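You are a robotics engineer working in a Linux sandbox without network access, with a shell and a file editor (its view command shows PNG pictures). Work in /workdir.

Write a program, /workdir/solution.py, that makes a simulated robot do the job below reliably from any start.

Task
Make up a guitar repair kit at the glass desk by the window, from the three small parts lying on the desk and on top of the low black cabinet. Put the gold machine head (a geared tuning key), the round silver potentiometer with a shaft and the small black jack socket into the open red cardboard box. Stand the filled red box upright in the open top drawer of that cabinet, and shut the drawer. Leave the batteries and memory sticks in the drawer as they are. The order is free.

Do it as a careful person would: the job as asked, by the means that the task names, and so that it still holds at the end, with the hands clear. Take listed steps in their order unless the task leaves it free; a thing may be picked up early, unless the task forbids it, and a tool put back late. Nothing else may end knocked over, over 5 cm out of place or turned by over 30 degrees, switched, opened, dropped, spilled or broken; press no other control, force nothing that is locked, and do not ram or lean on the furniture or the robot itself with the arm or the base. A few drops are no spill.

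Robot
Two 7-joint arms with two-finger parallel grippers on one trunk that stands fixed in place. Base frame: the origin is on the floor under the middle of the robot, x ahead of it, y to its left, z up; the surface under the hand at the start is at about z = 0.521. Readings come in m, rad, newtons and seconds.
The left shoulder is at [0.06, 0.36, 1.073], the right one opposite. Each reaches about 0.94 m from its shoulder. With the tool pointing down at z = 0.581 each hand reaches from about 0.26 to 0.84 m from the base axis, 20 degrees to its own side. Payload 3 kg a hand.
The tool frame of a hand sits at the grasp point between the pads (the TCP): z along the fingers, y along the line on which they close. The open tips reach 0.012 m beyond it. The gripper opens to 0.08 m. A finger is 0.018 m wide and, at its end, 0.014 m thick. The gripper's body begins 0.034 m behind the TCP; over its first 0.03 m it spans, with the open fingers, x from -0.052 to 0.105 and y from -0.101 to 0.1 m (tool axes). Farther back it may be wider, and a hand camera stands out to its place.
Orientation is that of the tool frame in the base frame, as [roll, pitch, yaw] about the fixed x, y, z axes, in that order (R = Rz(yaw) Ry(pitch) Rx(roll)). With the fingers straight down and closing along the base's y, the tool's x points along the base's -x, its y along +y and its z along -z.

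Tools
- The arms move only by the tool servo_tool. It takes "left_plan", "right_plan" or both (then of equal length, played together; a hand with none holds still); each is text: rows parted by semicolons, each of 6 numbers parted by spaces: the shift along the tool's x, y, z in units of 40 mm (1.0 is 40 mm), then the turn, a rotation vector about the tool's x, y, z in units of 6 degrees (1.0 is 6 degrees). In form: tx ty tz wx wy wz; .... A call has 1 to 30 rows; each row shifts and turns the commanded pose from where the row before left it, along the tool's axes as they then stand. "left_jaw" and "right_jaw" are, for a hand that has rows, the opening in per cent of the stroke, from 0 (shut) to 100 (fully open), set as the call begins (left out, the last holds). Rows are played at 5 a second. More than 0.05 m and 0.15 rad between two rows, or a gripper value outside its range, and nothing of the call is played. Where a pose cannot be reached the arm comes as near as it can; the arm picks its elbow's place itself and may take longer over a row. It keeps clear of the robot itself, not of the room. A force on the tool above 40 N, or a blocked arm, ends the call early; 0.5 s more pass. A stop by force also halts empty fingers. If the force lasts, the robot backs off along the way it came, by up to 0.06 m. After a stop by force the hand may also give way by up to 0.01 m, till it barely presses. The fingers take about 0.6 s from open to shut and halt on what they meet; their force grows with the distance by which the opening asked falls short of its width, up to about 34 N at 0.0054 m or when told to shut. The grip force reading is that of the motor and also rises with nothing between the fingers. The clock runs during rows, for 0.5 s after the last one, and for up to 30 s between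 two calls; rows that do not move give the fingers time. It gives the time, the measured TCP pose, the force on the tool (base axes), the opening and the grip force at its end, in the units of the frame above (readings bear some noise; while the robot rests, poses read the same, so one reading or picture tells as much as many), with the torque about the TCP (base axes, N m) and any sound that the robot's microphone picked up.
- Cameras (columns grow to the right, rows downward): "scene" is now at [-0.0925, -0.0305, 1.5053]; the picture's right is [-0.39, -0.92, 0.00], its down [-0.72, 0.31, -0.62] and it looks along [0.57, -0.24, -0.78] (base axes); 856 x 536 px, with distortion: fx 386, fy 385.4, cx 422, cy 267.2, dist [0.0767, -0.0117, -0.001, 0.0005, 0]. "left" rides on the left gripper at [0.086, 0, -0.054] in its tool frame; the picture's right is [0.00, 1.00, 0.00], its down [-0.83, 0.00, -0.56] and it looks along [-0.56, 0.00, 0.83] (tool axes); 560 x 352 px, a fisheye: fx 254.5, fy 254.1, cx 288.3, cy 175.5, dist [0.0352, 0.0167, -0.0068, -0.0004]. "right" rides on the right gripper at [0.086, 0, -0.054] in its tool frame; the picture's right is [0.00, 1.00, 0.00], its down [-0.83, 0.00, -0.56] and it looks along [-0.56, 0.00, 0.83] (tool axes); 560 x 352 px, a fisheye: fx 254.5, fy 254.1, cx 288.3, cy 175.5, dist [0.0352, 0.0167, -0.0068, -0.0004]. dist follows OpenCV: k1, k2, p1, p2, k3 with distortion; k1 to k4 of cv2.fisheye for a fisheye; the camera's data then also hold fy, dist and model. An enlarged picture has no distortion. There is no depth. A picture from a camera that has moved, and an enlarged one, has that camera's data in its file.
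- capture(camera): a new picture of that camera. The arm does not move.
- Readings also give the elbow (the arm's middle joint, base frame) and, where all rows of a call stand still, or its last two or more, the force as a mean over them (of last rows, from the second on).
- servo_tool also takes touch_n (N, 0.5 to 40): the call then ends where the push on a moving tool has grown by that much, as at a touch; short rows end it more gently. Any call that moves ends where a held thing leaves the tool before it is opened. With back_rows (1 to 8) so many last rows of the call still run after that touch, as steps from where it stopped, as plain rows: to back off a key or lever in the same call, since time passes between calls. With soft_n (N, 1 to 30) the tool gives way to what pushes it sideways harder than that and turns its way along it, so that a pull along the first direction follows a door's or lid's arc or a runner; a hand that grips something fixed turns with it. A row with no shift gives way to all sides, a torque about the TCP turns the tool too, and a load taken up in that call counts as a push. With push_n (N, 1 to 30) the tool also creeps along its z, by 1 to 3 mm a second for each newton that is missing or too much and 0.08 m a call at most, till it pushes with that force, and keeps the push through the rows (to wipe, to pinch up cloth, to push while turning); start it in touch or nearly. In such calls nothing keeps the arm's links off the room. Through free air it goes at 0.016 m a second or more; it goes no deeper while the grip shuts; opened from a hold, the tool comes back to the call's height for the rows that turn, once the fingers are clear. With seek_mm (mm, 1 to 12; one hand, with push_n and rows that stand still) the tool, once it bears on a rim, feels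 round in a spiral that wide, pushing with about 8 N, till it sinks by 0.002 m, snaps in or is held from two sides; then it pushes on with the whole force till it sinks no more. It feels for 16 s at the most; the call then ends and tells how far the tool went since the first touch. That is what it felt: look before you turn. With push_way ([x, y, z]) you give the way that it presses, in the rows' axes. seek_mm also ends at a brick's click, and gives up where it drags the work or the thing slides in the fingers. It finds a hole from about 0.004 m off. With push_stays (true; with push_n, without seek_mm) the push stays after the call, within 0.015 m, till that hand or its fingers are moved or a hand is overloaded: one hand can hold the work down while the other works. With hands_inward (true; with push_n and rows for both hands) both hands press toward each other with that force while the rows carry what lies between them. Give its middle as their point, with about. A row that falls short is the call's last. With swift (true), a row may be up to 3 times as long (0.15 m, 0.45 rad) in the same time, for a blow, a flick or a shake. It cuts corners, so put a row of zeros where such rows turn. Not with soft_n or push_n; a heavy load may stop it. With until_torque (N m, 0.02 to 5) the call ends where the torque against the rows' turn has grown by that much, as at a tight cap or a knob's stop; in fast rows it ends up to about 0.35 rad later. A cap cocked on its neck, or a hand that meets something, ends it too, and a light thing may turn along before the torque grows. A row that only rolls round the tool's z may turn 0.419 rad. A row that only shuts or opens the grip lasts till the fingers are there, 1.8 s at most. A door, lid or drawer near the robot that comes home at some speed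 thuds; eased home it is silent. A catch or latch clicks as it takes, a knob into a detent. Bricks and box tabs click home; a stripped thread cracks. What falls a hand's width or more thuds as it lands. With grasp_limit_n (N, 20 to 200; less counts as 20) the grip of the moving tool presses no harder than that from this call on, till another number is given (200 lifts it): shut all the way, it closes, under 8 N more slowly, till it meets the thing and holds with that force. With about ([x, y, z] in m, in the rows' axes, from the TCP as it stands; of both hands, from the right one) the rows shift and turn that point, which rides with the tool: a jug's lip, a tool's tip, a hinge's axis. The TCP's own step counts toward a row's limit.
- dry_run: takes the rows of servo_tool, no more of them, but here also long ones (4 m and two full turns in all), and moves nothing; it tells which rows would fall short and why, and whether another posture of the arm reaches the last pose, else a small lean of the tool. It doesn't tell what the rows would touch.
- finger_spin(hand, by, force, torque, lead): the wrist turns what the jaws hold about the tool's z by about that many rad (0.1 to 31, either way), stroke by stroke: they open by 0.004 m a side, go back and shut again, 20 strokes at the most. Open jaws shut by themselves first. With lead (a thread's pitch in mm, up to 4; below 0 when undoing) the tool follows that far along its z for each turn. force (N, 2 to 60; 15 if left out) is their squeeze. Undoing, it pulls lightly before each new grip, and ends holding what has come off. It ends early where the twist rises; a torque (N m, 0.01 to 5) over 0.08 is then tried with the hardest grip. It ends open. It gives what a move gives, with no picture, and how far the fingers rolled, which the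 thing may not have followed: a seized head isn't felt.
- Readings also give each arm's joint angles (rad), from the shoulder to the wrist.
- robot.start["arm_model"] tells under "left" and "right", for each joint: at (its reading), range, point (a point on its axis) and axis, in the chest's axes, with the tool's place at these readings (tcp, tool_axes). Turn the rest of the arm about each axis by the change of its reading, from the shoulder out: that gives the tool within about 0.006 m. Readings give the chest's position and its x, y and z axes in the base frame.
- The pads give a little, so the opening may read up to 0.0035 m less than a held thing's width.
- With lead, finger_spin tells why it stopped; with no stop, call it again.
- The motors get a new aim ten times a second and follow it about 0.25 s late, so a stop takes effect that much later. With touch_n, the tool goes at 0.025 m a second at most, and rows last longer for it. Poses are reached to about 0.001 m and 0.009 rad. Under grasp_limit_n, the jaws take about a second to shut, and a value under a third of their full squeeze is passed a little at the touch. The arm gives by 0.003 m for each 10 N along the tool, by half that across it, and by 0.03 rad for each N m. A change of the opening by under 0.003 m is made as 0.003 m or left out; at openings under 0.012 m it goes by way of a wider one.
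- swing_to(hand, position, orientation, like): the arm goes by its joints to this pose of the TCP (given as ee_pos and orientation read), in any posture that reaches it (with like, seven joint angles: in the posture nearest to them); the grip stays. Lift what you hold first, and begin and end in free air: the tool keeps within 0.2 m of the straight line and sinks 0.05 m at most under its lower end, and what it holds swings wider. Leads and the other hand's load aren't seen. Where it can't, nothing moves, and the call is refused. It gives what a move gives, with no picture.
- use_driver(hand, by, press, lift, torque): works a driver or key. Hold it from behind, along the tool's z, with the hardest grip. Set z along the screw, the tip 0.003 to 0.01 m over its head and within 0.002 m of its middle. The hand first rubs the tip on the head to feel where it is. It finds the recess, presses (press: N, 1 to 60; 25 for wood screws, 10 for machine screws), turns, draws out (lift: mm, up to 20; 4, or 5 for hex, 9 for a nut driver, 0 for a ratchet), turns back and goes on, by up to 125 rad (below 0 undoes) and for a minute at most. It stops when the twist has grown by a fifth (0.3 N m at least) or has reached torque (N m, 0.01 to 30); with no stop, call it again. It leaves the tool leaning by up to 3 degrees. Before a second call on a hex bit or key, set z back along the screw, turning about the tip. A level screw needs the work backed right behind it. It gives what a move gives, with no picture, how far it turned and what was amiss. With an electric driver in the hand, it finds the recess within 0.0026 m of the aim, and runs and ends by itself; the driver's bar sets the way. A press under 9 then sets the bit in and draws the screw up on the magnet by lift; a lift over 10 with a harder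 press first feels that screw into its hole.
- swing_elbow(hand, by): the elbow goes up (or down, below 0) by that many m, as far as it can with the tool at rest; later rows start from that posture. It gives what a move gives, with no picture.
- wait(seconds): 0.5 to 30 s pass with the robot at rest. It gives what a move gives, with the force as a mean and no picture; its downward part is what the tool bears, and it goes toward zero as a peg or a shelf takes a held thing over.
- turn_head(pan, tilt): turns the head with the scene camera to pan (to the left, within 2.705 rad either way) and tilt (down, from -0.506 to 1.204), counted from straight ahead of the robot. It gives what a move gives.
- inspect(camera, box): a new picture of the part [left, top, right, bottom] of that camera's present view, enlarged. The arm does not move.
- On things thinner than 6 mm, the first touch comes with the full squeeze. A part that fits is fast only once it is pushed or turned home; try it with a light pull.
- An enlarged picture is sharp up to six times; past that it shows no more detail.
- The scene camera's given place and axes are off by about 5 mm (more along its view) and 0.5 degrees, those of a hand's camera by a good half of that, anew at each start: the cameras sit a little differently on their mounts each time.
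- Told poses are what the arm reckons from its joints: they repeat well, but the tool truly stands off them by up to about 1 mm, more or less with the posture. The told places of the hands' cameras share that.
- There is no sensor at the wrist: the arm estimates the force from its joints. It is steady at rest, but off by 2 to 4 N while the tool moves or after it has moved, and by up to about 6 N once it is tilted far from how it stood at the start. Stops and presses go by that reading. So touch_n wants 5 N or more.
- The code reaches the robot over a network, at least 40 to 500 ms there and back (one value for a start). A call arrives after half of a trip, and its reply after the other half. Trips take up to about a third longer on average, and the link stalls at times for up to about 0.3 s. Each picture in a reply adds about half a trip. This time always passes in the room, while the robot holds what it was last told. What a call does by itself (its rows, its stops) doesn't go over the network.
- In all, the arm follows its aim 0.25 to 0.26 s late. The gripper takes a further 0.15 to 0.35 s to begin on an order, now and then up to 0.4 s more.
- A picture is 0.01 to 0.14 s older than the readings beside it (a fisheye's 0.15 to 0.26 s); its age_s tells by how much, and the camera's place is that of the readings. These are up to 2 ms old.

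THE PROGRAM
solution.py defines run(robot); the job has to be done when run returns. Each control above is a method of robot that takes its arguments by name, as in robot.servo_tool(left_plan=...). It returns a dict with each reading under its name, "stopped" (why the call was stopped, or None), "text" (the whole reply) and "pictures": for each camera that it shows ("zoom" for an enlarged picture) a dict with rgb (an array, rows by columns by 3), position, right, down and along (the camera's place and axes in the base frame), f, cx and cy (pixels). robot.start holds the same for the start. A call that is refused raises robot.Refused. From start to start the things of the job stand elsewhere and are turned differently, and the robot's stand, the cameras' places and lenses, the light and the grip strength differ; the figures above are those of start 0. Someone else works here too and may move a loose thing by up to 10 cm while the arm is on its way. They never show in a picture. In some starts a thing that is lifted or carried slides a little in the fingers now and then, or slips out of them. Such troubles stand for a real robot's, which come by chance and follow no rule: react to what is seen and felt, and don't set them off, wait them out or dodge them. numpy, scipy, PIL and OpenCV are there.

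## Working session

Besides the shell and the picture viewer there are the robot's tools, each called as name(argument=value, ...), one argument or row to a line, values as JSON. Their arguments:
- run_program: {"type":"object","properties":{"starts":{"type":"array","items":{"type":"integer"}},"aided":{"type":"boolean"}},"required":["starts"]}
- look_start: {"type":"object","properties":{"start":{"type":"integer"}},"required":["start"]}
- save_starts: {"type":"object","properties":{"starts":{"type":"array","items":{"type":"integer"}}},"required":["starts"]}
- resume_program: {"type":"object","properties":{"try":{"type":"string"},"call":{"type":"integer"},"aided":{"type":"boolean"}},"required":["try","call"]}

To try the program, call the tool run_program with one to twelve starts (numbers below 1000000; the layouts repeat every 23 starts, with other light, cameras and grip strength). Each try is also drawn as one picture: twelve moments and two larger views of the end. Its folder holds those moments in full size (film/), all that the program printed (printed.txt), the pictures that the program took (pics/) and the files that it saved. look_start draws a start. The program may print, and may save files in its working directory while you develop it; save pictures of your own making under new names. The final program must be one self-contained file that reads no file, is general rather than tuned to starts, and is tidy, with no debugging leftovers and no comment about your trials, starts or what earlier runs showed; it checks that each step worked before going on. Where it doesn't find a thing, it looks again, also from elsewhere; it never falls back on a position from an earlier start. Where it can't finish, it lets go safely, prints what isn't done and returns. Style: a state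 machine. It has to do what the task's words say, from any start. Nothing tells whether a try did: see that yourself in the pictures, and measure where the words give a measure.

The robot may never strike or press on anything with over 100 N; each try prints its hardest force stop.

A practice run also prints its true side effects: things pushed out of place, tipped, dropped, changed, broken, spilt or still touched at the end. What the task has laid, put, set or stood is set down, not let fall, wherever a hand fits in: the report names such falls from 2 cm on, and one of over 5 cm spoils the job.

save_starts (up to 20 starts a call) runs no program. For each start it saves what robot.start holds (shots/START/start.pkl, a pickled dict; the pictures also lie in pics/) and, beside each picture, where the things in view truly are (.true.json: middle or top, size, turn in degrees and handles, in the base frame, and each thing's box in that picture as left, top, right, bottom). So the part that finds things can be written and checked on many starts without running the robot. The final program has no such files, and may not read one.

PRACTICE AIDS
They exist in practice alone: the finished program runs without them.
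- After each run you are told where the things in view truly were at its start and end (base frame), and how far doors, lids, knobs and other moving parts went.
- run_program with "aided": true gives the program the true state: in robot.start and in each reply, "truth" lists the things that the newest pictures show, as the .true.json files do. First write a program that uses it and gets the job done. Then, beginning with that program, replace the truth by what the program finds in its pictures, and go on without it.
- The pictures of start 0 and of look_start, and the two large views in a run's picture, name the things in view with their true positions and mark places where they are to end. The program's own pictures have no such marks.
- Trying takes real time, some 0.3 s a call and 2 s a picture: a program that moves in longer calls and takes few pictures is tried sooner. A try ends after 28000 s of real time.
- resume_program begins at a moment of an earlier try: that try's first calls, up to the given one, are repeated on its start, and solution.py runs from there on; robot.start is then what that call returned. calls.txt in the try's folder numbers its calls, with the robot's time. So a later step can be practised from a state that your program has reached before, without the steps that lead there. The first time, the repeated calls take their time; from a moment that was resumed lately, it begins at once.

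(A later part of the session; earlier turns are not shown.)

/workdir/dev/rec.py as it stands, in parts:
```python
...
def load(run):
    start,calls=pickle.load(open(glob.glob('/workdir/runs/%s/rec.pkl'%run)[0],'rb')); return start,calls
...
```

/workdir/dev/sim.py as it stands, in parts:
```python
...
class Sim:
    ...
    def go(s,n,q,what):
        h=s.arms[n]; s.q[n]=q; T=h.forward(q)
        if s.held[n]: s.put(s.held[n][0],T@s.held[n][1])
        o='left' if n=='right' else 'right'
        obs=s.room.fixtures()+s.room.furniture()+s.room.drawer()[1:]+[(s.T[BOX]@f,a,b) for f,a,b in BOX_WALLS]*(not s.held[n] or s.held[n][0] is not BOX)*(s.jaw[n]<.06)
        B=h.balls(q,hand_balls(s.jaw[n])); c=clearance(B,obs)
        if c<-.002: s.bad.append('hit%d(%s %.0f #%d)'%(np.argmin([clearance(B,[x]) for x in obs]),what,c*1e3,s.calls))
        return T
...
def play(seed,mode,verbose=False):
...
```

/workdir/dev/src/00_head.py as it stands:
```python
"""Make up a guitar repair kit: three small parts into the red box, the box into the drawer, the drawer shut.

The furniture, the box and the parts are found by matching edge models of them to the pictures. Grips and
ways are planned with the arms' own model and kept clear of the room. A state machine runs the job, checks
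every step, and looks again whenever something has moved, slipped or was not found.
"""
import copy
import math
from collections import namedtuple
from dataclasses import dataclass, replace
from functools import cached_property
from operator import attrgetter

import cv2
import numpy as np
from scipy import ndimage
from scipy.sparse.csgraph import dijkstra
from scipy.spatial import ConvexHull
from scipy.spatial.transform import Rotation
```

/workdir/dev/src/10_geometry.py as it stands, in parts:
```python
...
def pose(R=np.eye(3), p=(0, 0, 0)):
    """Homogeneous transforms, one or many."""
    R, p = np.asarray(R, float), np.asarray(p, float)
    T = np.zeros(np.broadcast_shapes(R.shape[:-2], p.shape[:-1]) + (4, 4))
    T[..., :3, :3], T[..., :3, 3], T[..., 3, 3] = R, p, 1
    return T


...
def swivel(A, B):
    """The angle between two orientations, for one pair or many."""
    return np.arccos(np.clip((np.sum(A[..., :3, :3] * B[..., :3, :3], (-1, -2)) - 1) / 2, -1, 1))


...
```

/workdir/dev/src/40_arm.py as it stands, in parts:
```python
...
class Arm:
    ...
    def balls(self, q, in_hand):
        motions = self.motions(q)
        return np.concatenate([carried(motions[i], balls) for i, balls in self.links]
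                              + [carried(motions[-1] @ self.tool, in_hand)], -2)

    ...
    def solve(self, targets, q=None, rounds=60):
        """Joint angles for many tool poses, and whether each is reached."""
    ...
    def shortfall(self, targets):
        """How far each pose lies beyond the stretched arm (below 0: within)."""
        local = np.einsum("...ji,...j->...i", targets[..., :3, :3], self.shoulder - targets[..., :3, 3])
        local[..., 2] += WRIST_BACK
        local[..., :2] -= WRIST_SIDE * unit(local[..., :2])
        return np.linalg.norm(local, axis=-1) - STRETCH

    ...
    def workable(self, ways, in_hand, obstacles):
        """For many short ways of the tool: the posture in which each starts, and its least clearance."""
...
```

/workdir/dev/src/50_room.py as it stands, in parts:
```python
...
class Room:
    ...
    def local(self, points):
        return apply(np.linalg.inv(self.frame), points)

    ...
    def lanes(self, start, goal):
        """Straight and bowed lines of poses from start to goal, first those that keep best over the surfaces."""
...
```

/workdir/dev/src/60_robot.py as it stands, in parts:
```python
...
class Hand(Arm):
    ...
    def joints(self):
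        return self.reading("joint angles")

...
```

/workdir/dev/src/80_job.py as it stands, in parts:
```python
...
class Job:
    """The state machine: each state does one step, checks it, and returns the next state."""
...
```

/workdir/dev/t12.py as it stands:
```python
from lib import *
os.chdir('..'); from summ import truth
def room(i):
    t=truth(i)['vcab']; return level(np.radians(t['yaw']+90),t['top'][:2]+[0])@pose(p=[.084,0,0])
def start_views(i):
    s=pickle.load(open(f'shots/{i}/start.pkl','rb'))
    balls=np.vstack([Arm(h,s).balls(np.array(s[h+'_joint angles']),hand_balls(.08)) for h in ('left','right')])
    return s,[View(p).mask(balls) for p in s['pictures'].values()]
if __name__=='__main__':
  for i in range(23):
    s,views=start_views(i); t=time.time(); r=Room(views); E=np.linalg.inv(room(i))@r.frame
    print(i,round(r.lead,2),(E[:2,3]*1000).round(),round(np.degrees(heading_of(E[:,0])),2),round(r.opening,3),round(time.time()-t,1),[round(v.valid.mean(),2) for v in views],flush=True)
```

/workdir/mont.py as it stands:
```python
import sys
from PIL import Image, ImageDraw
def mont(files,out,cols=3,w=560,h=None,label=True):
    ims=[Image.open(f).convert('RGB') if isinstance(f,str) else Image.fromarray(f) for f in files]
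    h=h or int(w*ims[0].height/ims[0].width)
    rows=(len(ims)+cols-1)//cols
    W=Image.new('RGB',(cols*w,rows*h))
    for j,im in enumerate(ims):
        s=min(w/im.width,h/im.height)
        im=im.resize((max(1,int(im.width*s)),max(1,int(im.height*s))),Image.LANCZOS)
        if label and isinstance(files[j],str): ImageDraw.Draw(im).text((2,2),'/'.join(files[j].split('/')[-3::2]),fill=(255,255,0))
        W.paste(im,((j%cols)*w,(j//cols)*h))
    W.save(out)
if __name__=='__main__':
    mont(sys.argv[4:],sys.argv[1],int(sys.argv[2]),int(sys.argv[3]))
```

```bash
cd /workdir/dev; cat src/70*; cat t20.py | head -40; cat simall.sh devtools.py
```

```text
# ---------------------------------------------------------------- where the tool goes

HOVER = 0.09
FIRM_BITE = 0.004
TILTS = (0, 0.25, 0.5, 0.65, -0.25, -0.5, -0.7, -0.8, -0.9, -1.0, -1.1, -1.2)
RIM = (0.060, 0.025)
BOX_WALLS = [slab(-0.07, 0.07, RIM[1], 0.035, 0, BOX_HEIGHT), slab(-0.07, 0.07, -0.035, -RIM[1], 0, BOX_HEIGHT),
             slab(RIM[0], 0.07, -0.035, 0.035, 0, BOX_HEIGHT), slab(-0.07, -RIM[0], -0.035, 0.035, 0, BOX_HEIGHT)]

FILLING = pose(tool_axes(np.array([np.pi / 2, -np.pi / 2])), 0.05 * UP)
GRIPPING = pose(tool_axes(*grid([0, np.pi], [0, 0.4, -0.4]).T), 0.06 * UP)


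@dataclass
class Reach:
    """A straight way from a hovering pose down to the pose in which the jaws shut or open."""
    hover: np.ndarray
    pose: np.ndarray
    posture: np.ndarray
    opening: float = JAW_STROKE
    width: float = 0.064
    bite: float = 0.01
    sweep: float = 0.0


class Load:
    """A thing in the hand."""

    def __init__(self, thing, tool, grip):
        self.thing, self.grip, self.width = thing, grip, grip.width
        self.seat = shifted(np.linalg.inv(tool) @ thing.pose, [0, grip.sweep, 0])
        edge = thing.shape.points
        self.balls = np.insert(apply(self.seat, edge[::len(edge) // 80]), 3, 0.001, axis=1)


def backed(T, distance):
    return T @ pose(p=[0, 0, -distance])


def ranked(hand, hovers, poses, worth, in_hand, obstacles):
    """Those straight ways that the arm can go clear of everything: (index, Reach), the best first."""
    ways = np.stack([hovers, pose(poses[:, :3, :3], (hovers + poses)[:, :3, 3] / 2), poses], 1)
    q, room = hand.workable(ways, in_hand, obstacles)
    order = np.argsort(0.0004 * hand.effort(q) - worth)
    return [(i, Reach(hovers[i], poses[i], q[i])) for i in order if room[i] > 0.002]


def pad_bites(shape, T, axes):
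    """Try the pads all over a part, for each orientation of the tool.

    Gives the tool's offsets from the part's middle in its own axes, the widths between the pads, and how
    far inside the pads two squarely opposed contacts lie.
    """
    cell = 0.002
    ticks = np.arange(-16, 17) * cell
    offsets, to_part = grid(ticks, [0], ticks), T[:3, :3].T @ axes
    ends = shape.crossing(shape.middle + offsets @ to_part.transpose(0, 2, 1), to_part[:, None, :, 1])
    near, far = np.clip(ends, -1, 1).reshape(2, -1, len(ticks), len(ticks))
    low, high = (sign * ndimage.maximum_filter(np.maximum.accumulate(sign * side, 2), (1, 11, 13), mode="nearest")
                 for sign, side in ((-1, near), (1, far)))
    x, z = np.abs(np.meshgrid(ticks[12:21], ticks[11:22], indexing="ij"))
    depth = np.minimum(np.minimum(0.009 - x, 0.7 * (0.01 - z)), 0.007)
    bites = ndimage.grey_dilation(2 * (far - near), structure=depth[None], mode="nearest") - 2 * np.abs(high - low)
    offsets = offsets + (high + low).reshape(len(axes), -1, 1) * [0, 0.5, 0] - [0, 0, FINGERTIP - 0.01]
    return offsets, (high - low).reshape(len(axes), -1), bites.reshape(len(axes), -1)


def part_grip(hand, part, obstacles):
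    """The best grip on a part: firm, upright, slim across the box's mouth, and with the part hanging low.

    A part just out of reach is taken off centre, so that the finger that reaches farther sweeps it in.
    """
    shape, T = part.shape, part.pose
    flat = T[:3, np.abs(T[2, :3]).argmin()]
    headings, tilts = grid(heading_of(flat) + np.arange(36) * np.pi / 18, TILTS).T
    axes, middle = tool_axes(headings, tilts), apply(T, shape.middle)
    offsets, widths, bites = pad_bites(shape, T, axes)
    centred = pose(axes[:, None], middle + offsets @ axes.transpose(0, 2, 1))
    extent = (apply(T, shape.corners) - middle) @ axes
    top, bottom = (end[:, None] - offsets[..., 2] for end in (extent[..., 2].min(1), extent[..., 2].max(1)))
    lowest = (axes[:, 2] @ hand_balls(0)[:, :3].T - hand_balls(0)[:, 3]).min(1)
    possible = (bites > 0) & (top > -0.03) & (centred[..., 2, 3] + lowest[:, None] > part.spot[2] + 0.0028)
    worth = bites + 0.05 * np.minimum(bottom, 0.044) - 0.02 * np.abs(offsets[..., 0])
    worth -= (0.002 * np.abs(tilts) + 0.1 * np.maximum(np.ptp(extent[..., 0], axis=1) - 0.026, 0))[:, None]
    worth -= sum(0.002 * (swivel(axes, failed)[:, None] < 0.3) for failed in part.failed_grips)
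    grips = []
    for opening, sweep in [(0.056, 0), (0.036, 0)] + [(JAW_STROKE, s) for s in (0.013, -0.013, 0.024, -0.024)]:
        poses = shifted(centred, sweep * axes[:, None, :, 1])
        usable = possible & (widths < opening - 0.015 - 2 * abs(sweep))
        usable[usable] = hand.shortfall(poses[usable]) < 0
        turns = np.flatnonzero(usable.any(1))
        best = turns, np.where(usable, worth, -1)[turns].argmax(1)
        ways = ranked(hand, backed(poses[best], HOVER), poses[best], worth[best], hand_balls(opening), obstacles)
        grips += [replace(way, opening=opening, width=widths[best][i], bite=bites[best][i], sweep=sweep) for i, way in ways[:1]]
        if grips and grips[-1].bite >= FIRM_BITE:
            break
    return max(grips, key=lambda grip: min(grip.bite, FIRM_BITE) - 0.05 * abs(grip.sweep), default=None)


def box_grips(hand, T, obstacles):
    """Grips across the width of the box at pose T, the best first."""
    headings, tilts, along, height = grid([0, np.pi], np.linspace(-0.6, 0.6, 7), np.linspace(-0.03, 0.03, 5),
                                          [0.051, 0.057, 0.063, 0.069]).T
    holds = pose(tool_axes(headings, tilts), np.c_[along, 0 * along, height])
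    free = clearance(carried(holds, PALM), [slab(-0.068, 0.068, -0.03, 0.03, 0, BOX_HEIGHT)]) > 0.005
    worth = -0.005 * np.abs(tilts) - 0.1 * np.abs(along) - 0.15 * height
    poses = T @ holds[free]
    hovers = shifted(backed(poses, 0.03), 0.05 * UP)
    return [grip for _, grip in ranked(hand, hovers, poses, worth[free], hand_balls(JAW_STROKE), obstacles)]


def set_downs(hand, seat, goals, obstacles):
    """Ways of standing the box at the goals when it sits in the hand like this; earlier goals are preferred."""
    poses = goals @ np.linalg.inv(seat)
    ways = ranked(hand, shifted(poses, 0.08 * UP), poses, -0.0001 * np.arange(len(goals)), hand_balls(JAW_STROKE), obstacles)
    return [replace(way, hover=shifted(way.pose, 0.02 * UP)) for _, way in ways]


def drops(hand, box, inside, obstacles):
    """Ways of lowering the held part deep into the box, clear of its walls and of the parts `inside`."""
    load = hand.load
    opening, hang = hand.opening + 0.008, load.balls[:, 2].max()
    slews = np.radians([0, 15, -15, 30, -30])
    headings, along, across = grid(np.r_[slews + np.pi / 2, slews - np.pi / 2], np.arange(-7, 8) * 0.005, np.arange(-6, 7) * 0.0025).T
    places = pose(tool_axes(headings), np.c_[along, across, np.full_like(along, max(BOX_HEIGHT - 0.03, hang + 0.004))])
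    walls = [clearance(carried(places, balls), BOX_WALLS) for balls in (finger_balls(opening), load.balls)]
    middles = apply(places @ load.seat, load.thing.shape.middle[None])[:, 0, :2]
    apart = np.min([np.abs(middles[:, 0] - other) for other in inside] + [0.02 + np.abs(middles[:, 0])], 0)
    worth = np.minimum(np.minimum(*walls), 0.005) + 0.05 * np.add(*walls) + 0.25 * apart - 0.3 * np.abs(middles[:, 1])
    best = worth.reshape(2 * len(slews), -1).argmax(1) + np.arange(0, len(worth), len(worth) // (2 * len(slews)))
    best = best[np.minimum(*walls)[best] > 0.001]
    poses = box @ places[best]
    hovers = shifted(poses, (BOX_HEIGHT + hang + 0.028 - places[best, 2, 3:]) * UP)
    return [replace(way, opening=opening) for _, way in ranked(hand, hovers, poses, worth[best], hand.bulk(), obstacles)]


def serves(hand, boxes, approaches, obstacles):
    """For many poses of the box: whether the hand comes down on it in one of these ways, with reach to spare."""
    spare = shifted(boxes, 0.02 * unit((boxes[:, :3, 3] - hand.shoulder) * [1, 1, 0]))
    ways = approaches[:, None] @ pose(p=[[0, 0, -0.09], [0, 0, 0]])
    served = (hand.shortfall(spare[:, None] @ approaches) < 0).ravel()
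    served[served] = hand.workable((boxes[:, None, None] @ ways).reshape(-1, 2, 4, 4)[served], hand_balls(0.03), obstacles)[1] > 0.002
    return served.reshape(len(boxes), len(approaches)).any(1)


def intrusion(hand, part, boxes):
    """How far the box, at each of many poses, stands in the way of the arm that reaches for a part."""
    way = hand.shoulder - part.spot
    far = np.linalg.norm(way) > 0.88
    lane = capsule(part.spot + 0.04 * UP, part.spot + 0.04 * UP + 0.4 * far * unit(way), 0.15 if far else 0.06)
    return np.maximum(0, -clearance(carried(boxes, np.insert(BOX.points[::8], 3, 0, axis=1)), [lane]))


def vantage(hand, spot, distance, obstacles, screens, tried):
    """A posture from which the hand's camera looks down on a spot, away from the `tried` eye points."""
    headings, tilts, gazes, ranges = grid(np.arange(12) * np.pi / 6, [0.3, 0, -0.35, -0.7, -1.1], [0.1, 0.45],
                                          [distance, 1.4 * distance]).T
    axes, sights = tool_axes(headings, tilts), tool_axes(headings, tilts + gazes)[:, :, 2]
    eyes = spot - ranges[:, None] * sights
    poses = pose(axes, eyes - axes @ hand.lens.eye)
    q, room = hand.workable(poses[:, None], hand.bulk(), obstacles)
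    worth = -np.maximum(sights[:, 2], -0.9) - 0.06 * hand.effort(q) - ranges
    worth -= sum(0.5 * np.exp(-np.linalg.norm(eyes - eye, axis=1) / 0.1) for eye in tried)
    usable = (room > 0.025) & in_sight(eyes, spot + 0.01 * UP, screens)
    return q[np.where(usable, worth, -np.inf).argmax()] if usable.any() else None


def drawer_push(hand, room, obstacles):
    """The shut fingers' way down in front of the drawer, and their pose when it is home; or None."""
    aside, headings, first, last = grid([0.1, 0.06, 0.01, -0.04, -0.08], [0, np.pi], [0, 0.3], [0.5, 0.65]).T

    def pushing(opening, tilts):
        axes = tool_axes(headings, tilts * np.cos(headings))
        face = 0.002 - opening - 0.009 * np.cos(tilts) - FINGERTIP * np.sin(tilts)
        return room.frame @ pose(axes, np.c_[face, aside, np.full_like(face, FRONT_Z - 0.009)])

    starts = pushing(room.opening + 0.035, last if room.opening < 0.1 else first)
    ends, hovers = pushing(0, last), shifted(starts, 0.09 * UP)
    worth = 0.02 * np.abs(aside - 0.005) - 0.001 * (first + last + headings)
    for i, way in ranked(hand, hovers, starts, worth, hand_balls(0), obstacles + room.drawer()):
        path = hand.track(np.r_[between(way.hover, way.pose, 0.03), between(way.pose, ends[i], 0.03)], way.posture)
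        if path is not None and clearance(hand.balls(path, PALM), obstacles).min() > 0.005:
            return way, ends[i]
    return None
from t12 import *
class R: Refused=RuntimeError
def setup(i):
    s=pickle.load(open(f'shots/{i}/start.pkl','rb')); r=R(); r.start=s; job=Job(r)
    job.room=Room.__new__(Room); job.room.frame=room(i); job.room.opening=.3
    T=truth(i)
    if i==22: T['jack socket']=dict(centre=[.062,1.017,.758],yaw=67,foot_top_z=[.75])
    for n,sh in NAMES.items():
        [t for t in [job.box]+job.parts if t.shape is sh][0].found_at(true_pose(T[n]))
    return job
if __name__=='__main__':
  for i in map(int,sys.argv[1:]):
    job=setup(i); t=time.time(); st=job.choose(); out=f'{i} {st.__name__} {len(job.goals) if job.goals is not None else ""} {time.time()-t:.1f}s'
    for p in job.parts:
        h=job.nearest_hands(p.spot)[0]; t=time.time(); g=part_grip(h,p,job.scenery(p))
        out+=f' | {h.name[0]} '+(f'tilt {np.arccos(min(1,-g.pose[2,2])):.2f} bite {g.bite*1e3:.1f} w {g.width*1e3:.0f} z {(g.pose[2,3]-p.spot[2])*1e3:.0f} o{g.opening*1e3:.0f} sw{g.sweep*1e3:.0f}' if g else 'NONE')+f' {time.time()-t:.1f}s'
    out+=' | box '+str([len(box_grips(h,job.box.pose,job.scenery(job.box))) for h in job.hands])+' push '+str([drawer_push(h,job.room,job.scenery(job.box,drawer=False)) is not None for h in job.hands])
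    print(out,flush=True)
export OMP_NUM_THREADS=1 OPENBLAS_NUM_THREADS=1
python sim.py $1 $(seq $2 2 $3) > o0.txt 2>&1 & python sim.py $1 $(seq $(($2+1)) 2 $3) > o1.txt 2>&1; wait; sort -n o0.txt o1.txt > o.txt
# ---- development only
import pickle, time, builtins, traceback
NAMES={'machine head':'spare machine head','red box':'tea box','potentiometer':'two hundred fifty k potentiometer','jack socket':'jack socket'}
LOG=[]
def note(*a): LOG.append(' '.join(str(x) for x in a))
class Recorder:
    def __init__(self, robot):
        self._robot, self.start, self.Refused, self.calls, self.truth = robot, robot.start, robot.Refused, [], {}
        self.see(robot.start)
    def see(self, r):
        for t in r.get('truth') or []:
            old = self.truth.get(t['name'])
            if old and (t['name'] in NAMES.values() or 'drawer' in t['name']) and 'centre' in t and np.abs(np.subtract(old['centre'], t['centre'])).max() > 0.004: note('      truth', t['name'][:8], t['centre'], t.get('yaw'), t.get('tilt'), t.get('now', ''))
            self.truth[t['name']] = t
    def __getattr__(self, name):
        def call(**kw):
            try: r = getattr(self._robot, name)(**kw)
            except self.Refused as e:
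                self.calls.append((name, kw, str(e))); note('   #%d REFUSED' % len(self.calls), name, e); raise
            self.calls.append((name, kw, r)); self.see(r)
            extra = [l[:100] for l in r['text'].split('\n') if 'heard' in l or 'short' in l]
            if r.get('stopped') or extra:
                h = 'left' if 'left_plan' in kw or kw.get('hand') == 'left' else 'right'
                note('   #%d' % len(self.calls), name, str(r.get('stopped'))[:90], extra, r.get(h + '_ee_pos'), r.get(h + '_grip_width'))
            return r
        return call
def run(robot):
    rec = Recorder(robot); t0 = time.time(); job = Job(rec)
    snaps = []
    def wrap(name):
        f = getattr(job, name)
        def g(*a):
            note('#%d t=%.0f' % (len(rec.calls), time.time() - t0), name, job.hand.name if job.hand and name in ('pick_part', 'stow_box') else '', job.part.name if name == 'pick_part' else '')
            snaps.append((len(rec.calls), name, job.room and dict(vars(job.room)), [(t.pose, t.packed) for t in (job.box, *job.parts)]))
            try: return f(*a)
            except Setback as e: note('   SETBACK', e); raise
        g.__name__ = name; setattr(job, name, g)
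    for n in 'survey search stage_box pick_part draw_nearer put_part stow_box review shut_drawer recover finish'.split(): wrap(n)
    match = Shape.match
    def m(self, view, spot, span, rests):
        sc, T = match(self, view, spot, span, rests); t = rec.truth.get(NAMES[self.name])
        if sc > 0.09 or span == 0.03 or span == 0.04:
            mid = apply(T, (self.corners.min(0) + self.corners.max(0)) / 2)
            note('    #%d match' % len(rec.calls), self.name[:7], '%.2f' % sc, 'span', span, mid.round(3), 'up %.2f' % T[2, 2], *(('err', ((mid - t['centre']) * 1000).round(), round((np.degrees(heading_of(T[:, 0])) - t['yaw'] + 90) % 180 - 90)) if t else ()))
        return sc, T
    Shape.match = m
    take = job.take
    def tk(hand, thing, grip):
        try: take(hand, thing, grip)
        finally: note('    #%d take' % len(rec.calls), hand.name, thing.name[:7], grip.pose[:3, 3].round(3), 'sweep %.0f' % (grip.sweep * 1000), 'tilt %.2f bite %.1f width %.1f got %.1f short %.3f' % (np.arccos(min(1, -grip.pose[2, 2])), grip.bite * 1000, grip.width * 1000, hand.opening * 1000, hand.shortfall(grip.pose)))
    job.take = tk
    vd = job.view_drawer
    def v(hand): vd(hand); note('    drawer', round(job.room.opening, 3), job.room.frame[:2, 3].round(3))
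    job.view_drawer = v
    try: job.run()
    except Exception: note(traceback.format_exc()); print('CRASH')
    finally:
        Shape.match = match; note('t=%.0f' % (time.time() - t0))
        open('dev.txt', 'w').write('\n'.join(LOG) + '\n'); LOG.clear()
        pickle.dump((rec.start, rec.calls), open('rec.pkl', 'wb')); pickle.dump(snaps, open('snaps.pkl', 'wb'))
```

```bash
cd /workdir/dev; sed -n 1,270p src/80*
```

```text
# ---------------------------------------------------------------- the job

MOST_STEPS, MOST_SETBACKS = 80, 16


class Job:
    """The state machine: each state does one step, checks it, and returns the next state."""

    def __init__(self, robot):
        self.machine = Machine(robot)
        self.hands = self.machine.hands
        self.room = None
        self.box, self.parts = Thing(BOX), [Thing(shape) for shape in PARTS]
        self.hand = self.part = None
        self.goals = None
        self.inside = []
        self.stagings = self.setbacks = 0
        self.stowed = self.reviewed = self.shut = False

    def run(self):
        state = self.survey
        for _ in range(MOST_STEPS):
            try:
                state = state()
            except (Setback, self.machine.robot.Refused) as trouble:
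                print(f"{state.__name__}: {trouble}")
                self.setbacks += 1
                state = self.recover if self.setbacks < MOST_SETBACKS else None
            if state is None:
                break
        self.finish()

    # ---- states

    def survey(self):
        """Find the furniture, then take the arms out of the head's view."""
        views = [self.machine.unveiled(picture) for picture in self.machine.robot.start["pictures"].values()]
        room = Room(views)
        pan, tilt = self.machine.now["head pan, tilt"]
        for offsets in ((-0.4, 0.4), (-1.0, 1.0)):
            if room.lead < 1.2:
                views += [self.machine.turn_head(pan + offset, 0.85) for offset in offsets]
                room = Room(views)
        if room.lead < 0.4:
            print("The desk and the cabinet were not found.")
            return None
        self.room = room
        return self.search

    def search(self):
        """Look for what is missing: where it last was, all over with the head, then with the hands."""
        tried = []
        for thing in self.missing():
            if thing.spot is not None and thing.pose is None:
                self.scan_by_hand(thing.spot, tried)
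        for by_hand in (False, True, True):
            for spot in self.tiles_by_promise():
                if self.missing():
                    self.scan_by_hand(spot, tried) if by_hand else self.scan_by_head(spot, self.missing())
            for thing in self.missing():
                if thing.guess:
                    thing.found_at(thing.guess.pose)
                elif by_hand:
                    thing.may_have_fallen()
        for thing in self.missing():
            print(f"The {thing.name} was not found.")
            thing.given_up = True
        return self.choose

    def choose(self):
        """Decide on the next step, and on the hand for it."""
        box = self.box
        if self.missing():
            return self.search
        if box.given_up:
            return None
        loose = [part for part in self.parts if part.pose is not None and not part.given_up]
        self.stowed = self.in_drawer(box.pose)
        if self.stowed and not loose:
            return self.shut_drawer if self.reviewed else self.review
        scenery, places = self.scenery(box), self.drawer_places()
        porters = [hand for hand in self.nearest_hands(self.room.frame[:3, 3]) if serves(hand, places[:6], GRIPPING, scenery).any()]
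        if not porters:
            raise Setback("no hand reaches into the drawer")
        ready = [hand for hand in porters if self.box_grip(hand, places, scenery)]
        fillers = [hand for hand in self.hands if serves(hand, box.pose[None], FILLING, scenery)[0]]
        porter = (ready or porters)[0]
        tasks = sorted(((part, self.taker(part, fillers)) for part in loose),
                       key=lambda task: (len(task[0].failed_grips) // 2, task[1] is porter))
        if not tasks or (ready and not self.stowed and porter not in fillers and all(hand is porter for _, hand in tasks)):
            self.hand = porter
            return self.stow_box if ready else self.restage([(porter, GRIPPING)], tasks)
        self.part, self.hand = tasks[0]
        needs = [(self.hand, FILLING), (porter, GRIPPING), (tasks[-1][1], FILLING)]
        if self.hand not in fillers:
            return self.restage(needs, tasks)
        in_the_way = intrusion(self.hand, self.part, box.pose[None])[0] > 0.02
        if (not ready and self.stagings == 0) or (in_the_way and self.stagings <= len(self.part.failed_grips)):
            return self.restage(needs, tasks, otherwise=self.pick_part)
        return self.pick_part

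    def restage(self, needs, tasks, otherwise=None):
        """Pick places for the box that serve as many of the needs as can be, and the hand that takes it there."""
        self.stagings += 1
        scenery = self.scenery(self.box)
        handover = [[(needs[0][0], GRIPPING)]] * (otherwise is None)
        for wanted in [needs[:n] for n in range(len(needs), 0, -1)] + handover:
            goals = self.staging_places(wanted, tasks)
            for hand in self.nearest_hands(self.box.spot):
                if len(goals) and self.box_grip(hand, goals, scenery):
                    self.hand, self.goals = hand, goals
                    return self.stage_box
        if otherwise is None:
            (tasks[0][0] if tasks else self.box).given_up = True
            raise Setback("there is no place for the box that the hands can work at")
        return otherwise

    def stage_box(self):
        """Stand the box where the hands that need it can work over it."""
        self.move_box(self.hand, self.goals)
        return self.choose

    def pick_part(self):
        hand, part = self.hand, self.part

        def plan():
            grips = (part_grip(hand, part, self.obstacles(hand, part, margin=margin)) for margin in (0.012, 0.004))
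            return next(filter(None, grips), None)

        grip = self.hover_over(hand, part, plan)
        self.take(hand, part, grip)
        part.packed = self.reviewed = False
        return self.draw_nearer if grip.sweep or (grip.bite < FIRM_BITE and hand.shortfall(grip.pose) > -0.01) else self.put_part

    def draw_nearer(self):
        """Bring a part that only the fingertips reach closer, to take it anew."""
        hand, part = self.hand, self.part
        slews, lengths = grid([0, 0.4, -0.4, 0.8, -0.8], [0.07, 0.04]).T
        shifts = lengths[:, None] * (turn(UP, slews) @ unit((hand.shoulder - part.spot) * [1, 1, 0]))
        raised = shifted(hand.pose, 0.003 * UP)
        goals = shifted(raised, shifts)
        q, reached = hand.solve(goals, hand.joints)
        room = clearance(hand.balls(q, PALM), self.obstacles(hand, margin=0.004))
        usable = reached & (room > 0) & (self.room.inset(part.spot + shifts, part.spot[2]) > 0.04)
        if not usable.any():
            return self.put_part
        goal = goals[np.where(usable, np.minimum(room, 0.04) + lengths * np.cos(slews), -1).argmax()]
        hand.follow(np.r_[raised[None], between(raised, goal, 0.004)], touch_n=10)
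        self.set_down(hand, shifted(hand.pose, -0.003 * UP), hand.opening + 0.02)
        return self.choose

    def put_part(self):
        """Carry the part over the box, lower it in and let go."""
        hand, part, box = self.hand, self.part, self.box
        self.lift(hand)
        avoid = list(self.inside)
        for _ in range(6):
            self.carry(hand, drops(hand, box.pose, avoid, self.obstacles(hand, box)))
            self.measure(box, hand)
            ways = drops(hand, box.pose, avoid, self.obstacles(hand, box))
            way = next((way for way in ways[:3] if self.is_at(hand, way.hover)), None)
            if way is None:
                continue
            self.haul(hand, between(hand.pose, way.hover, 0.005))
            hand.way_out = way.hover
            hand.move(way.pose, 0.005, touch_n=6)
            self.check_load(hand)
            avoid.append(self.in_box(hand.pose @ hand.load.seat, part.shape.middle)[0])
            if self.in_box(hand.pose)[2] < BOX_HEIGHT - 0.005:
                self.let_go(hand, way.opening)
                self.inside.append(avoid[-1])
                self.measure(box, hand)
                return self.choose
            self.haul(hand, between(hand.pose, way.hover, 0.01))
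            hand.way_out = None
        raise Setback(f"the {part.name} does not go into the box")

    def stow_box(self):
        self.move_box(self.hand, self.drawer_places())
        return self.choose

    def review(self):
        """The box hides what is in it, so make sure that no part still lies about."""
        self.reviewed = True
        for spot in self.room.tiles():
            self.scan_by_head(spot, [part for part in self.parts if part.pose is None])
        return self.choose

    def shut_drawer(self):
        """Push the drawer's front above the handle with shut fingers, and ease it home."""
        room = self.room
        for hand in self.nearest_hands(apply(room.frame, [-0.15, 0, FRONT_Z])):
            push = drawer_push(hand, room, self.scenery(self.box, drawer=False))
            if push:
                break
        else:
            raise Setback("no hand can push the drawer")
        way, home = push
        inward = room.frame[:3, 0]
        self.clear_for(hand)
        hand.set_jaws(0)
        hand.travel(way.posture, self.obstacles(hand))
        hand.way_out = way.hover
        hand.move(way.pose, 0.01, touch_n=8)
        if gap(hand.pose, way.pose) > 0.006:
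            raise Setback("the fingers met something in front of the drawer")
        stopped = (hand.move(shifted(home, -0.02 * inward), 0.005, touch_n=22)
                   or hand.move(shifted(home, 0.015 * inward), 0.001, touch_n=15))
        short = (home - hand.pose)[:3, 3] @ inward
        hand.way_out = None
        hand.move(shifted(hand.pose, -0.03 * inward), 0.01)
        hand.move(shifted(hand.pose, 0.12 * UP - 0.05 * inward))
        room.opening = max(short, 0)
        self.view_drawer(hand)
        if not stopped or short > 0.012 or room.opening > 0.025:
            raise Setback(f"the drawer is still about {max(short, room.opening):.3f} m open")
        self.shut = True
        return None

    def recover(self):
        """Set down what is held, and draw the hands back."""
        for hand in self.hands:
            if hand.holds():
                self.put_back(hand)
            elif hand.way_out is not None:
                self.let_go(hand, hand.opening)
        return self.shut_drawer if self.stowed and self.room.opening < 0.2 else self.choose

    def finish(self):
        """Leave the hands empty and clear, and tell what is not done."""
        try:
            if self.room:
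                self.recover()
                self.park(*self.hands)
        except (Setback, self.machine.robot.Refused) as trouble:
            print(f"finish: {trouble}")
        undone = [f"the {part.name} is not known to be in the box" for part in self.parts if not part.packed]
        undone += ["the box is not in the drawer"] * (not self.stowed) + ["the drawer is not shut"] * (not self.shut)
        print("Not done: " + "; ".join(undone) + "." if undone else "The kit is in the drawer and the drawer is shut.")

    # ---- looking

    def missing(self):
        return [thing for thing in (self.box, *self.parts) if thing.pose is None and not thing.packed and not thing.given_up]

    def tiles_by_promise(self):
        """The tiles, first those near where a missing thing last was and those near the robot."""
        hints = [thing.spot for thing in self.missing() if thing.spot is not None] or [hand.shoulder for hand in self.hands]
        return sorted(self.room.tiles(), key=lambda tile: min(np.linalg.norm(tile - hint) for hint in hints))

    def sightings(self, wanted, view, centre):
        """Matches (score, pose, thing) for the wanted things in a view of the surface round `centre`, the best first."""
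        parts, leads = [thing for thing in wanted if thing is not self.box], []
        if self.box in wanted:
            plan = Plan(view, centre + 0.04 * UP, TILE, 0.003)
            leads.append(([self.box], plan.peaks(smooth(redness(plan.rgb) * plan.valid, 8), 0.1, 0.08), 0.07))
        if parts:
            plan = Plan(view, centre + 0.008 * UP, TILE, 0.0008)
            leads.append((parts, plan.peaks(plan.clutter(), 0.04, 0.1), 0.028))
        found = []
        for things, spots, span in leads:
            spots[:, 2] = centre[2]
            seen = in_sight(view.eye, spots + 0.008 * UP, self.scenery(*wanted))
            for spot in spots[seen & (self.room.inset(spots, centre[2]) > -span / 3)][:5]:
                found.append(max((self.match(thing, view, spot, span) for thing in things), key=score_of))
        return sorted(found, key=score_of, reverse=True)

    def scan(self, view, centre, wanted):
        """Take the clear sightings of the wanted things, and keep the best of the doubtful ones."""
        for sighting in self.sightings(wanted, view, centre):
```

```bash
cd /workdir/dev; sed -n 271,530p src/80*
```

```text
            thing = sighting.thing
            if thing.pose is None and sighting.score > SURE:
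                thing.found_at(sighting.pose)
            elif thing.pose is None and sighting.score > (thing.guess.score if thing.guess else LIKELY):
                thing.guess = sighting

    def match(self, thing, view, spot, span):
        """A thing's likeliest pose near a spot; it does not lie beside the surfaces, and hardly where it was not."""
        score, T = thing.shape.match(view, spot, span, thing.rests)
        refuted = any(np.linalg.norm((T[:3, 3] - empty)[:2]) < 0.03 for empty in thing.empty_spots)
        return Sighting(score * (0.7 if refuted else 1) * (self.room.inset(T[:3, 3], spot[2]) > -0.008), T, thing)

    def scan_by_head(self, spot, wanted):
        self.park(*self.hands)
        self.scan(self.machine.picture_of(spot, TILE), spot, wanted)

    def scan_by_hand(self, spot, tried):
        for hand in self.nearest_hands(spot):
            if self.move_to_see(hand, spot, 0.28, tried):
                self.scan(self.machine.picture_of(spot, TILE, hand), spot, self.missing())
                return

    def move_to_see(self, hand, spot, distance, tried):
        there = [thing for thing in (self.box, *self.parts) if thing.pose is not None and np.linalg.norm(thing.spot - spot) < 0.02]
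        posture = vantage(hand, spot, distance, self.scenery(), self.scenery(*there), tried)
        if posture is not None:
            self.clear_for(hand)
            hand.set_jaws(JAW_STROKE)
            hand.travel(posture, self.obstacles(hand))
            tried.append(hand.camera().eye)
        return posture is not None

    def look_at(self, thing, hand):
        """The best match for a thing at its place, or else a clear one round about."""
        spot, span = thing.spot, 0.04 if thing is self.box else 0.03
        here = self.match(thing, self.machine.picture_of(spot, thing.shape.radius + span, hand), spot, span)
        if here.score > SURE:
            return here
        return next((other for other in self.sightings([thing], self.machine.capture(hand.name), spot) if other.score > SURE), here)

    def measure(self, thing, hand):
        """Measure a thing's pose; a free hand also looks from other sides, in case of glare or shade."""
        eyes, best = [hand.camera().eye], self.look_at(thing, hand)
        while best.score <= SURE and not hand.load and len(eyes) < 3 and self.move_to_see(hand, thing.spot, 0.2, eyes):
            best = max(best, self.look_at(thing, hand), key=score_of)
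        if best.score < (LIKELY if thing is self.box else (LIKELY + SURE) / 2):
            thing.empty_spots.append(thing.spot)
            thing.pose = None
            raise Setback(f"the {thing.name} is not where it was")
        thing.found_at(best.pose)

    def view_drawer(self, hand):
        """Measure anew where the cabinet stands and how far its drawer is open."""
        room = self.room
        if self.move_to_see(hand, apply(room.frame, [-room.opening / 2 - 0.03, 0, FRONT_Z]), 0.28, []):
            self.machine.act("wait", seconds=0.5)
            view = self.machine.capture(hand.name)
            room.refine([view], 0.008)
            room.opening = room.measure_drawer([view])

    # ---- places and obstacles

    def scenery(self, *without, drawer=True, margin=0.012):
        """Everything that an arm must keep clear of, but for the other arm and the given things."""
        held = [hand.load.thing for hand in self.hands if hand.load]
        things = [thing.obstacle() for thing in (self.box, *self.parts) if thing.pose is not None and thing not in (*without, *held)]
        bases = [capsule(hand.shoulder - 0.4 * UP, hand.shoulder - 0.13 * UP, 0.075) for hand in self.hands]
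        return (grown(self.room.fixtures(), margin) + self.room.furniture() + self.room.drawer() * drawer
                + grown(things, 0.6 * margin) + PLATFORM + bases)

    def obstacles(self, hand, *without, **options):
        other = self.other(hand)
        return self.scenery(*without, **options) + other.skeleton(other.joints)

    def other(self, hand):
        return self.hands[hand is self.hands[0]]

    def nearest_hands(self, spot):
        return sorted(self.hands, key=lambda hand: np.linalg.norm(spot - hand.shoulder))

    def taker(self, part, fillers):
        """The hand for a part: one that reaches both it and the box with ease, or else the nearer one."""
        easy = [hand for hand in self.nearest_hands(part.spot) if hand in fillers and np.linalg.norm(part.spot - hand.shoulder) < 0.85]
        return easy[0] if easy and not part.failed_grips else self.nearest_hands(part.spot)[0]

    def box_grip(self, hand, goals, obstacles):
        """The best grip on the box with which the hand can also stand it at one of the goals."""
        grips = box_grips(hand, self.box.pose, obstacles)
        return next((grip for grip in grips[:6] + grips[6::12]
                     if set_downs(hand, np.linalg.inv(grip.pose) @ self.box.pose, goals, obstacles)), None)

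    def drawer_places(self):
        """Poses of the box in the free front part of the drawer, the neatest first."""
        x, y, headings = grid([0, 0.025, -0.025], [0, 0.03, -0.03], np.radians([0, 180, 90, 270, 45, 135, 225, 315])).T
        places = self.room.frame @ level(headings, np.c_[x + 0.15 - self.room.opening, y, np.full_like(x, DRAWER_Z)])
        return places[[self.in_drawer(T, 0.02) for T in places]]

    def in_box(self, T, point=(0, 0, 0)):
        return apply(np.linalg.inv(self.box.pose) @ T, point)

    def in_drawer(self, T, margin=-0.005):
        return bool(abs(T[2, 3] - DRAWER_Z) < 0.01 and self.room.inset(apply(T, BOX.corners), DRAWER_Z).min() > margin)

    def staging_places(self, needs, tasks):
        """Free poses for the box on the desk that serve all these needs, the easiest for the hands first."""
        x, y, headings = grid(np.arange(-0.07, 0.2, 0.03), np.arange(0.29, 0.9, 0.04), np.arange(6) * np.pi / 6).T
        places = self.room.frame @ level(headings, np.c_[x, y, np.full_like(x, DESK_Z)])
        others = self.room.fixtures() + [part.obstacle() for part in self.parts if part.pose is not None]
        outline = apply(places, BOX.points[::8])
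        free = (self.room.inset(outline, DESK_Z).min(1) > 0.02) & (clearance(np.insert(outline, 3, 0, axis=2), others) > 0.05)
        for hand, approaches in needs:
            free &= (hand.shortfall(places[:, None] @ approaches) < -0.015).any(1)
        places = places[free]
        strain = np.max([np.linalg.norm(places[:, :3, 3] - hand.shoulder, axis=1) for hand, _ in needs], 0)
        cost = np.maximum(strain, 0.68) + 0.1 * np.linalg.norm(places[:, :3, 3] - self.box.spot, axis=1)
        places = places[np.argsort(cost + sum(2 * intrusion(hand, part, places) for part, hand in tasks))[:30]]
        for hand, approaches in needs:
            places = places[serves(hand, places, approaches, self.scenery(self.box))]
        return np.stack([places, places @ level(np.pi, [0, 0, 0])], 1).reshape(-1, 4, 4)

    # ---- moving

    def park(self, *hands):
        """Fold the arms away to their own sides."""
        for hand in hands:
            bearings = hand.side * np.radians([50, 40, 60, 30, 70, 20])
            poses = pose(tool_axes(bearings), hand.shoulder + np.c_[0.38 * np.cos(bearings), 0.38 * np.sin(bearings), np.full(6, 0.03)])
            q, room = hand.workable(poses[:, None], hand.bulk(), self.scenery())
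            if hand.effort(q).min() > 0.1:
                hand.travel(q[np.minimum(room, 0.05).argmax()], self.obstacles(hand))

    def clear_for(self, hand):
        self.park(self.other(hand))

    @staticmethod
    def is_at(hand, T):
        return gap(hand.pose, T) < 0.025 and swivel(hand.pose, T) < 0.3

    def hover_over(self, hand, thing, plan):
        """Go over a thing and look, until the grip planned from the last look starts where the hand is."""
        self.clear_for(hand)
        grip, measured = plan(), False
        for _ in range(5):
            if grip:
                hand.set_jaws(grip.opening)
                hand.travel(grip.posture, self.obstacles(hand))
            elif measured or not self.move_to_see(hand, thing.spot, 0.2, []):
                break
            if not measured:
                self.measure(thing, hand)
            elif (sighting := self.look_at(thing, hand)).score > SURE:
                thing.found_at(sighting.pose)
            grip, measured = plan(), True
            if grip and self.is_at(hand, grip.hover):
                return grip
        thing.failed_grips.append(hand.pose)
        thing.given_up = len(thing.failed_grips) > 4
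        raise Setback(f"the {hand.name} hand has no grip on the {thing.name}")

    def take(self, hand, thing, grip):
        """Go down round a thing and shut the jaws on it."""
        hand.move(grip.hover, 0.01, **{f"{hand.name}_jaw": 100 * grip.opening / JAW_STROKE})
        hand.way_out = grip.hover
        hand.move(grip.pose, 0.005, touch_n=8)
        arrived = gap(hand.pose, grip.pose) < 0.004
        if arrived:
            hand.set_jaws(0, grasp_limit_n=25 if thing is self.box else 200)
        if not arrived or hand.opening < 0.002 or abs(hand.opening - grip.width) > 0.006:
            hand.set_jaws(grip.opening)
            thing.failed_grips.append(grip.pose)
            thing.may_have_fallen()
            raise Setback(f"the fingers {'missed' if arrived else 'met something above'} the {thing.name}")
        hand.load = Load(thing, hand.pose, grip)

    def check_load(self, hand):
        """If the load has gone, note where it may have landed."""
        if hand.load and not hand.holds():
            thing = hand.load.thing
            self.note_release(hand)
            thing.may_have_fallen()
            raise Setback(f"the {thing.name} slipped from the fingers")

    def note_release(self, hand):
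        """A load that leaves the hand comes to lie under it, which may be inside the box."""
        thing, T, hand.load = hand.load.thing, hand.pose @ hand.load.seat, None
        lowest = apply(T, thing.shape.corners)[:, 2].min()
        thing.found_at(shifted(T, (self.room.under(T[:3, 3])[2] - lowest) * UP))
        if thing is not self.box and self.box.pose is not None and (np.abs(self.in_box(T, thing.shape.middle)[:2]) < RIM).all():
            thing.packed = True
            thing.may_have_fallen()

    def lift(self, hand):
        self.haul(hand, between(hand.pose, shifted(hand.pose, CARRY_GAP * UP), 0.005))
        hand.way_out = None

    def haul(self, hand, poses):
        stopped = hand.follow(poses)
        self.check_load(hand)
        if stopped or gap(hand.pose, poses[-1]) > 0.01:
            raise Setback(f"the {hand.name} hand was held up with the {hand.load.thing.name}")

    def carry(self, hand, ways):
        """Take the load, low over the surfaces, to the start of the first of these ways that it can be carried to."""
        for way in ways[:8]:
            for line in self.room.lanes(hand.pose, way.hover):
                poses = hand.carriage(hand.joints, line, hand.bulk(), self.obstacles(hand))
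                if poses is not None:
                    self.haul(hand, poses)
                    return way
        raise Setback(f"there is no way to carry the {hand.load.thing.name}")

    def move_box(self, hand, goals):
        """Take the box across its width and stand it at one of the goals."""
        box = self.box
        self.take(hand, box, self.hover_over(hand, box, lambda: self.box_grip(hand, goals, self.obstacles(hand, box))))
        self.lift(hand)
        way = self.carry(hand, set_downs(hand, hand.load.seat, goals, self.obstacles(hand)))
        self.set_down(hand, way.pose, JAW_STROKE)
        self.measure(box, hand)
        if self.in_drawer(box.pose):
            self.view_drawer(hand)

    def set_down(self, hand, T, opening):
        """Lower the load until it stands, with the tool at about pose T; then let go."""
        hand.way_out = shifted(backed(T, 0.04), 0.05 * UP)
        hand.move(shifted(T, -0.008 * UP), 0.003, touch_n=6)
        self.check_load(hand)
        self.let_go(hand, opening)

    def put_back(self, hand):
        """Return the load to where it was taken, or else lower it where it is."""
        load = hand.load
        if hand.way_out is not None and gap(hand.pose, load.grip.pose) > 0.05:
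            hand.move(hand.way_out, 0.01)
        hand.way_out, T = None, load.grip.pose
        try:
            if gap(hand.pose, T) > 0.02:
                self.carry(hand, [replace(load.grip, hover=shifted(T, CARRY_GAP * UP))])
        except Setback:
            if not hand.load:
                return
            lowest = apply(hand.pose, load.balls[:, :3])[:, 2].min()
            T = shifted(hand.pose, (self.room.under(hand.pose[:3, 3])[2] - lowest) * UP)
        self.set_down(hand, T, load.grip.opening)

    def let_go(self, hand, opening):
        """Open the jaws and leave by the way out."""
        if hand.load:
            self.note_release(hand)
        hand.set_jaws(opening)
        way_out, hand.way_out = hand.way_out, None
        hand.move(way_out, 0.012)


def run(robot):
    Job(robot).run()
```

```bash
cd /workdir/dev; export OMP_NUM_THREADS=1 OPENBLAS_NUM_THREADS=1; sed -i 's/\*(s.jaw\[n\]<.06)/*bool(s.jaw[n]<.06)/' sim.py; cat t12.py lib.py build.py | head -60; timeout 500 python sim.py 0 0 1
```

```text
from lib import *
os.chdir('..'); from summ import truth
def room(i):
    t=truth(i)['vcab']; return level(np.radians(t['yaw']+90),t['top'][:2]+[0])@pose(p=[.084,0,0])
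def start_views(i):
    s=pickle.load(open(f'shots/{i}/start.pkl','rb'))
    balls=np.vstack([Arm(h,s).balls(np.array(s[h+'_joint angles']),hand_balls(.08)) for h in ('left','right')])
    return s,[View(p).mask(balls) for p in s['pictures'].values()]
if __name__=='__main__':
  for i in range(23):
    s,views=start_views(i); t=time.time(); r=Room(views); E=np.linalg.inv(room(i))@r.frame
    print(i,round(r.lead,2),(E[:2,3]*1000).round(),round(np.degrees(heading_of(E[:,0])),2),round(r.opening,3),round(time.time()-t,1),[round(v.valid.mean(),2) for v in views],flush=True)
import glob, sys, pickle, time, json, os
sys.path.insert(0,'/workdir')
import mont
for _f in sorted(glob.glob('/workdir/dev/src/*.py')): exec(compile(open(_f).read(),_f,'exec'))
NAMES={'spare machine head':MACHINE_HEAD,'tea box':BOX,'two hundred fifty k potentiometer':POTENTIOMETER,'jack socket':JACK_SOCKET}
def true_pose(t): return level(np.radians(t['yaw']),t['centre'][:2]+[t['foot_top_z'][0]])
def overlay(view,shape,T,radius=None,size=200,color=(0,255,0)):
    radius=radius or shape.radius*1.6
    c=apply(T,shape.middle); p=Plan(view,c,radius,2*radius/size); im=np.uint8(255*(np.clip(p.rgb,0,255)/255)**.7).copy()
    for u in p.project(apply(T,shape.outline(T,view.eye)[0])): cv2.circle(im,(int(round(u[0])),int(round(u[1]))),0,color,-1)
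    return im
import glob,sys
src=''.join(open(f).read().rstrip('\n')+'\n'+('\n' if f.endswith('00_head.py') else '\n\n') for f in sorted(glob.glob('/workdir/dev/src/*.py'))).rstrip('\n')+'\n'
for f in sys.argv[1:]: src+='\n\n'+open('/workdir/dev/'+f).read()
open('/workdir/solution.py','w').write(src); print(len(src.split('\n')),'lines')
0 ok 15s pick:lj pick:lp pick:rm stow:r  ['hit14(servo -3 #82)'] 
1 ok 17s STAGE:l pick:lj pick:lp pick:rm stow:r  ['hit14(servo -2 #92)'] 
```

```bash
cd /workdir/dev; sed -i 's/c<-.002: s.bad/c<-.0035: s.bad/' sim.py; bash simall.sh 0 0 22; cut -c1-420 o.txt
```

```text
0 ok 14s pick:lj pick:lp pick:rm stow:r   
1 ok 16s STAGE:l pick:lj pick:lp pick:rm stow:r   
2 ok 18s STAGE:l pick:lj pick:lp draw pick:lp pick:rm stow:r   
3 ok 18s pick:lj STAGE:r pick:lp pick:rm stow:r   
4 ok 16s pick:lj pick:lp pick:rm stow:r   
5 ok 17s pick:lj pick:lp pick:rm draw pick:rm stow:r   
6 ok 26s STAGE:r pick:lj pick:lp pick:rm stow:r   
7 ok 13s pick:lj pick:lp stow:r pick:rm   
8 ok 20s STAGE:l pick:lj pick:lp pick:rm stow:r   
9 ok 14s pick:lj pick:lp stow:r pick:rm   
10 ok 15s pick:lj pick:lp pick:rm stow:r   
11 ok 15s STAGE:l pick:lj pick:lp pick:rm stow:r   
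12 ok 17s pick:lj pick:lp pick:rm stow:r   
13 ok 18s pick:lj pick:lp pick:rm stow:r   
14 ok 19s STAGE:r pick:lj pick:lp pick:rm stow:r   
15 ok 18s STAGE:l pick:lj pick:lp pick:rm stow:r   
16 ok 24s pick:lj pick:lp STAGE:l pick:lm draw pick:lm stow:l   
17 ok 13s pick:lj pick:lp pick:rm stow:r   
18 ok 14s pick:lj pick:lp pick:rm stow:r   
19 ok 23s STAGE:l pick:lj pick:lp draw pick:lp stow:r pick:rm   
20 ok 42s STAGE:r pick:lj pick:lp pick:rm pick:rm pick:rm pick:rm pick:rm pick:rm pick:rm pick:rm pick:rm pick:rm stow:r   ['put_part: there is no way to carry the machine head']
21 ok 17s STAGE:r pick:lj pick:lp pick:rm stow:r   
22 ok 22s pick:lj pick:lp pick:lm stow:l   
```

```bash
cd /workdir/dev; export OMP_NUM_THREADS=1 OPENBLAS_NUM_THREADS=1; cat > t26.py <<'E'
from sim import *
import sim
oc=Job.carry; cnt=[0]
def carry(self,hand,ways):
    try: return oc(self,hand,ways)
    except Setback as e:
        if 'no way' in str(e) and cnt[0]<1:
            cnt[0]+=1; P=lambda *a:print(*a,file=sys.stderr)
            P('at',hand.pose[:3,3].round(3),self.room.local(hand.pose[:3,3]).round(3),hand.joints.round(2),'box',self.room.local(self.box.spot).round(3),len(ways),hand.low.round(2),hand.high.round(2))
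            for w in ways[:8]:
                line=self.room.lanes(hand.pose,w.hover)[0]
                q=hand.joints
                for k,T in enumerate(line):
                    T=T.copy(); T[2,3]=w.hover[2,3]
                    (q2,),(r,)=hand.solve(T[None],q,25)
                    if not r: break
                    q=q2
                P(w.posture.round(2),round(float(swivel(hand.pose,w.hover)),2),round(float(hand.shortfall(w.hover)),3),k,len(line),q.round(2))
        raise
Job.carry=carry
play(int(sys.argv[2]),int(sys.argv[1]))
E
python t26.py 0 20
```

```text
20 ok 39s STAGE:r pick:lj pick:lp pick:rm pick:rm pick:rm pick:rm pick:rm pick:rm pick:rm pick:rm pick:rm pick:rm stow:r   ['put_part: there is no way to carry the machine head']at [ 0.89  -0.289  0.737] [0.175 0.152 0.737] [ 0.08  1.41  0.01  0.7   0.02  0.78 -0.11] box [-0.068  0.453  0.75 ] 0 [-2.8  -1.67 -2.8   0.16 -2.8  -0.52 -3.59] [2.8  1.67 2.8  2.98 2.8  3.06 2.02]
```

```bash
cd /workdir/dev; export OMP_NUM_THREADS=1 OPENBLAS_NUM_THREADS=1; cat > t27.py <<'E'
from sim import *
import lib
P=lambda *a:print(*a,file=sys.stderr)
od=lib.drops; orank=lib.ranked
def dr(hand,box,inside,obs):
    def rk(hand,hov,poses,worth,ih,obs):
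        ways=np.stack([hov,poses],1); q,room=hand.workable(ways,ih,obs)
        if hand.name=='right': P(len(poses),room.round(3),hand.shortfall(poses).round(3),hand.load.balls[:,:3].min(0).round(3),hand.load.balls[:,:3].max(0).round(3),round(hand.opening,3))
        return orank(hand,hov,poses,worth,ih,obs)
    lib.ranked=rk
    try: return od(hand,box,inside,obs)
    finally: lib.ranked=orank
lib.drops=dr
play(int(sys.argv[2]),int(sys.argv[1]))
E
python t27.py 0 20 2>&1 | head -5
```

```text
0 [] [] [-0.006 -0.014 -0.002] [0.035 0.01  0.035] 0.005
0 [] [] [-0.006 -0.014 -0.002] [0.035 0.01  0.035] 0.005
0 [] [] [-0.006 -0.014 -0.002] [0.035 0.01  0.035] 0.005
0 [] [] [-0.006 -0.014 -0.002] [0.035 0.01  0.035] 0.005
0 [] [] [-0.006 -0.014 -0.002] [0.035 0.01  0.035] 0.005
```

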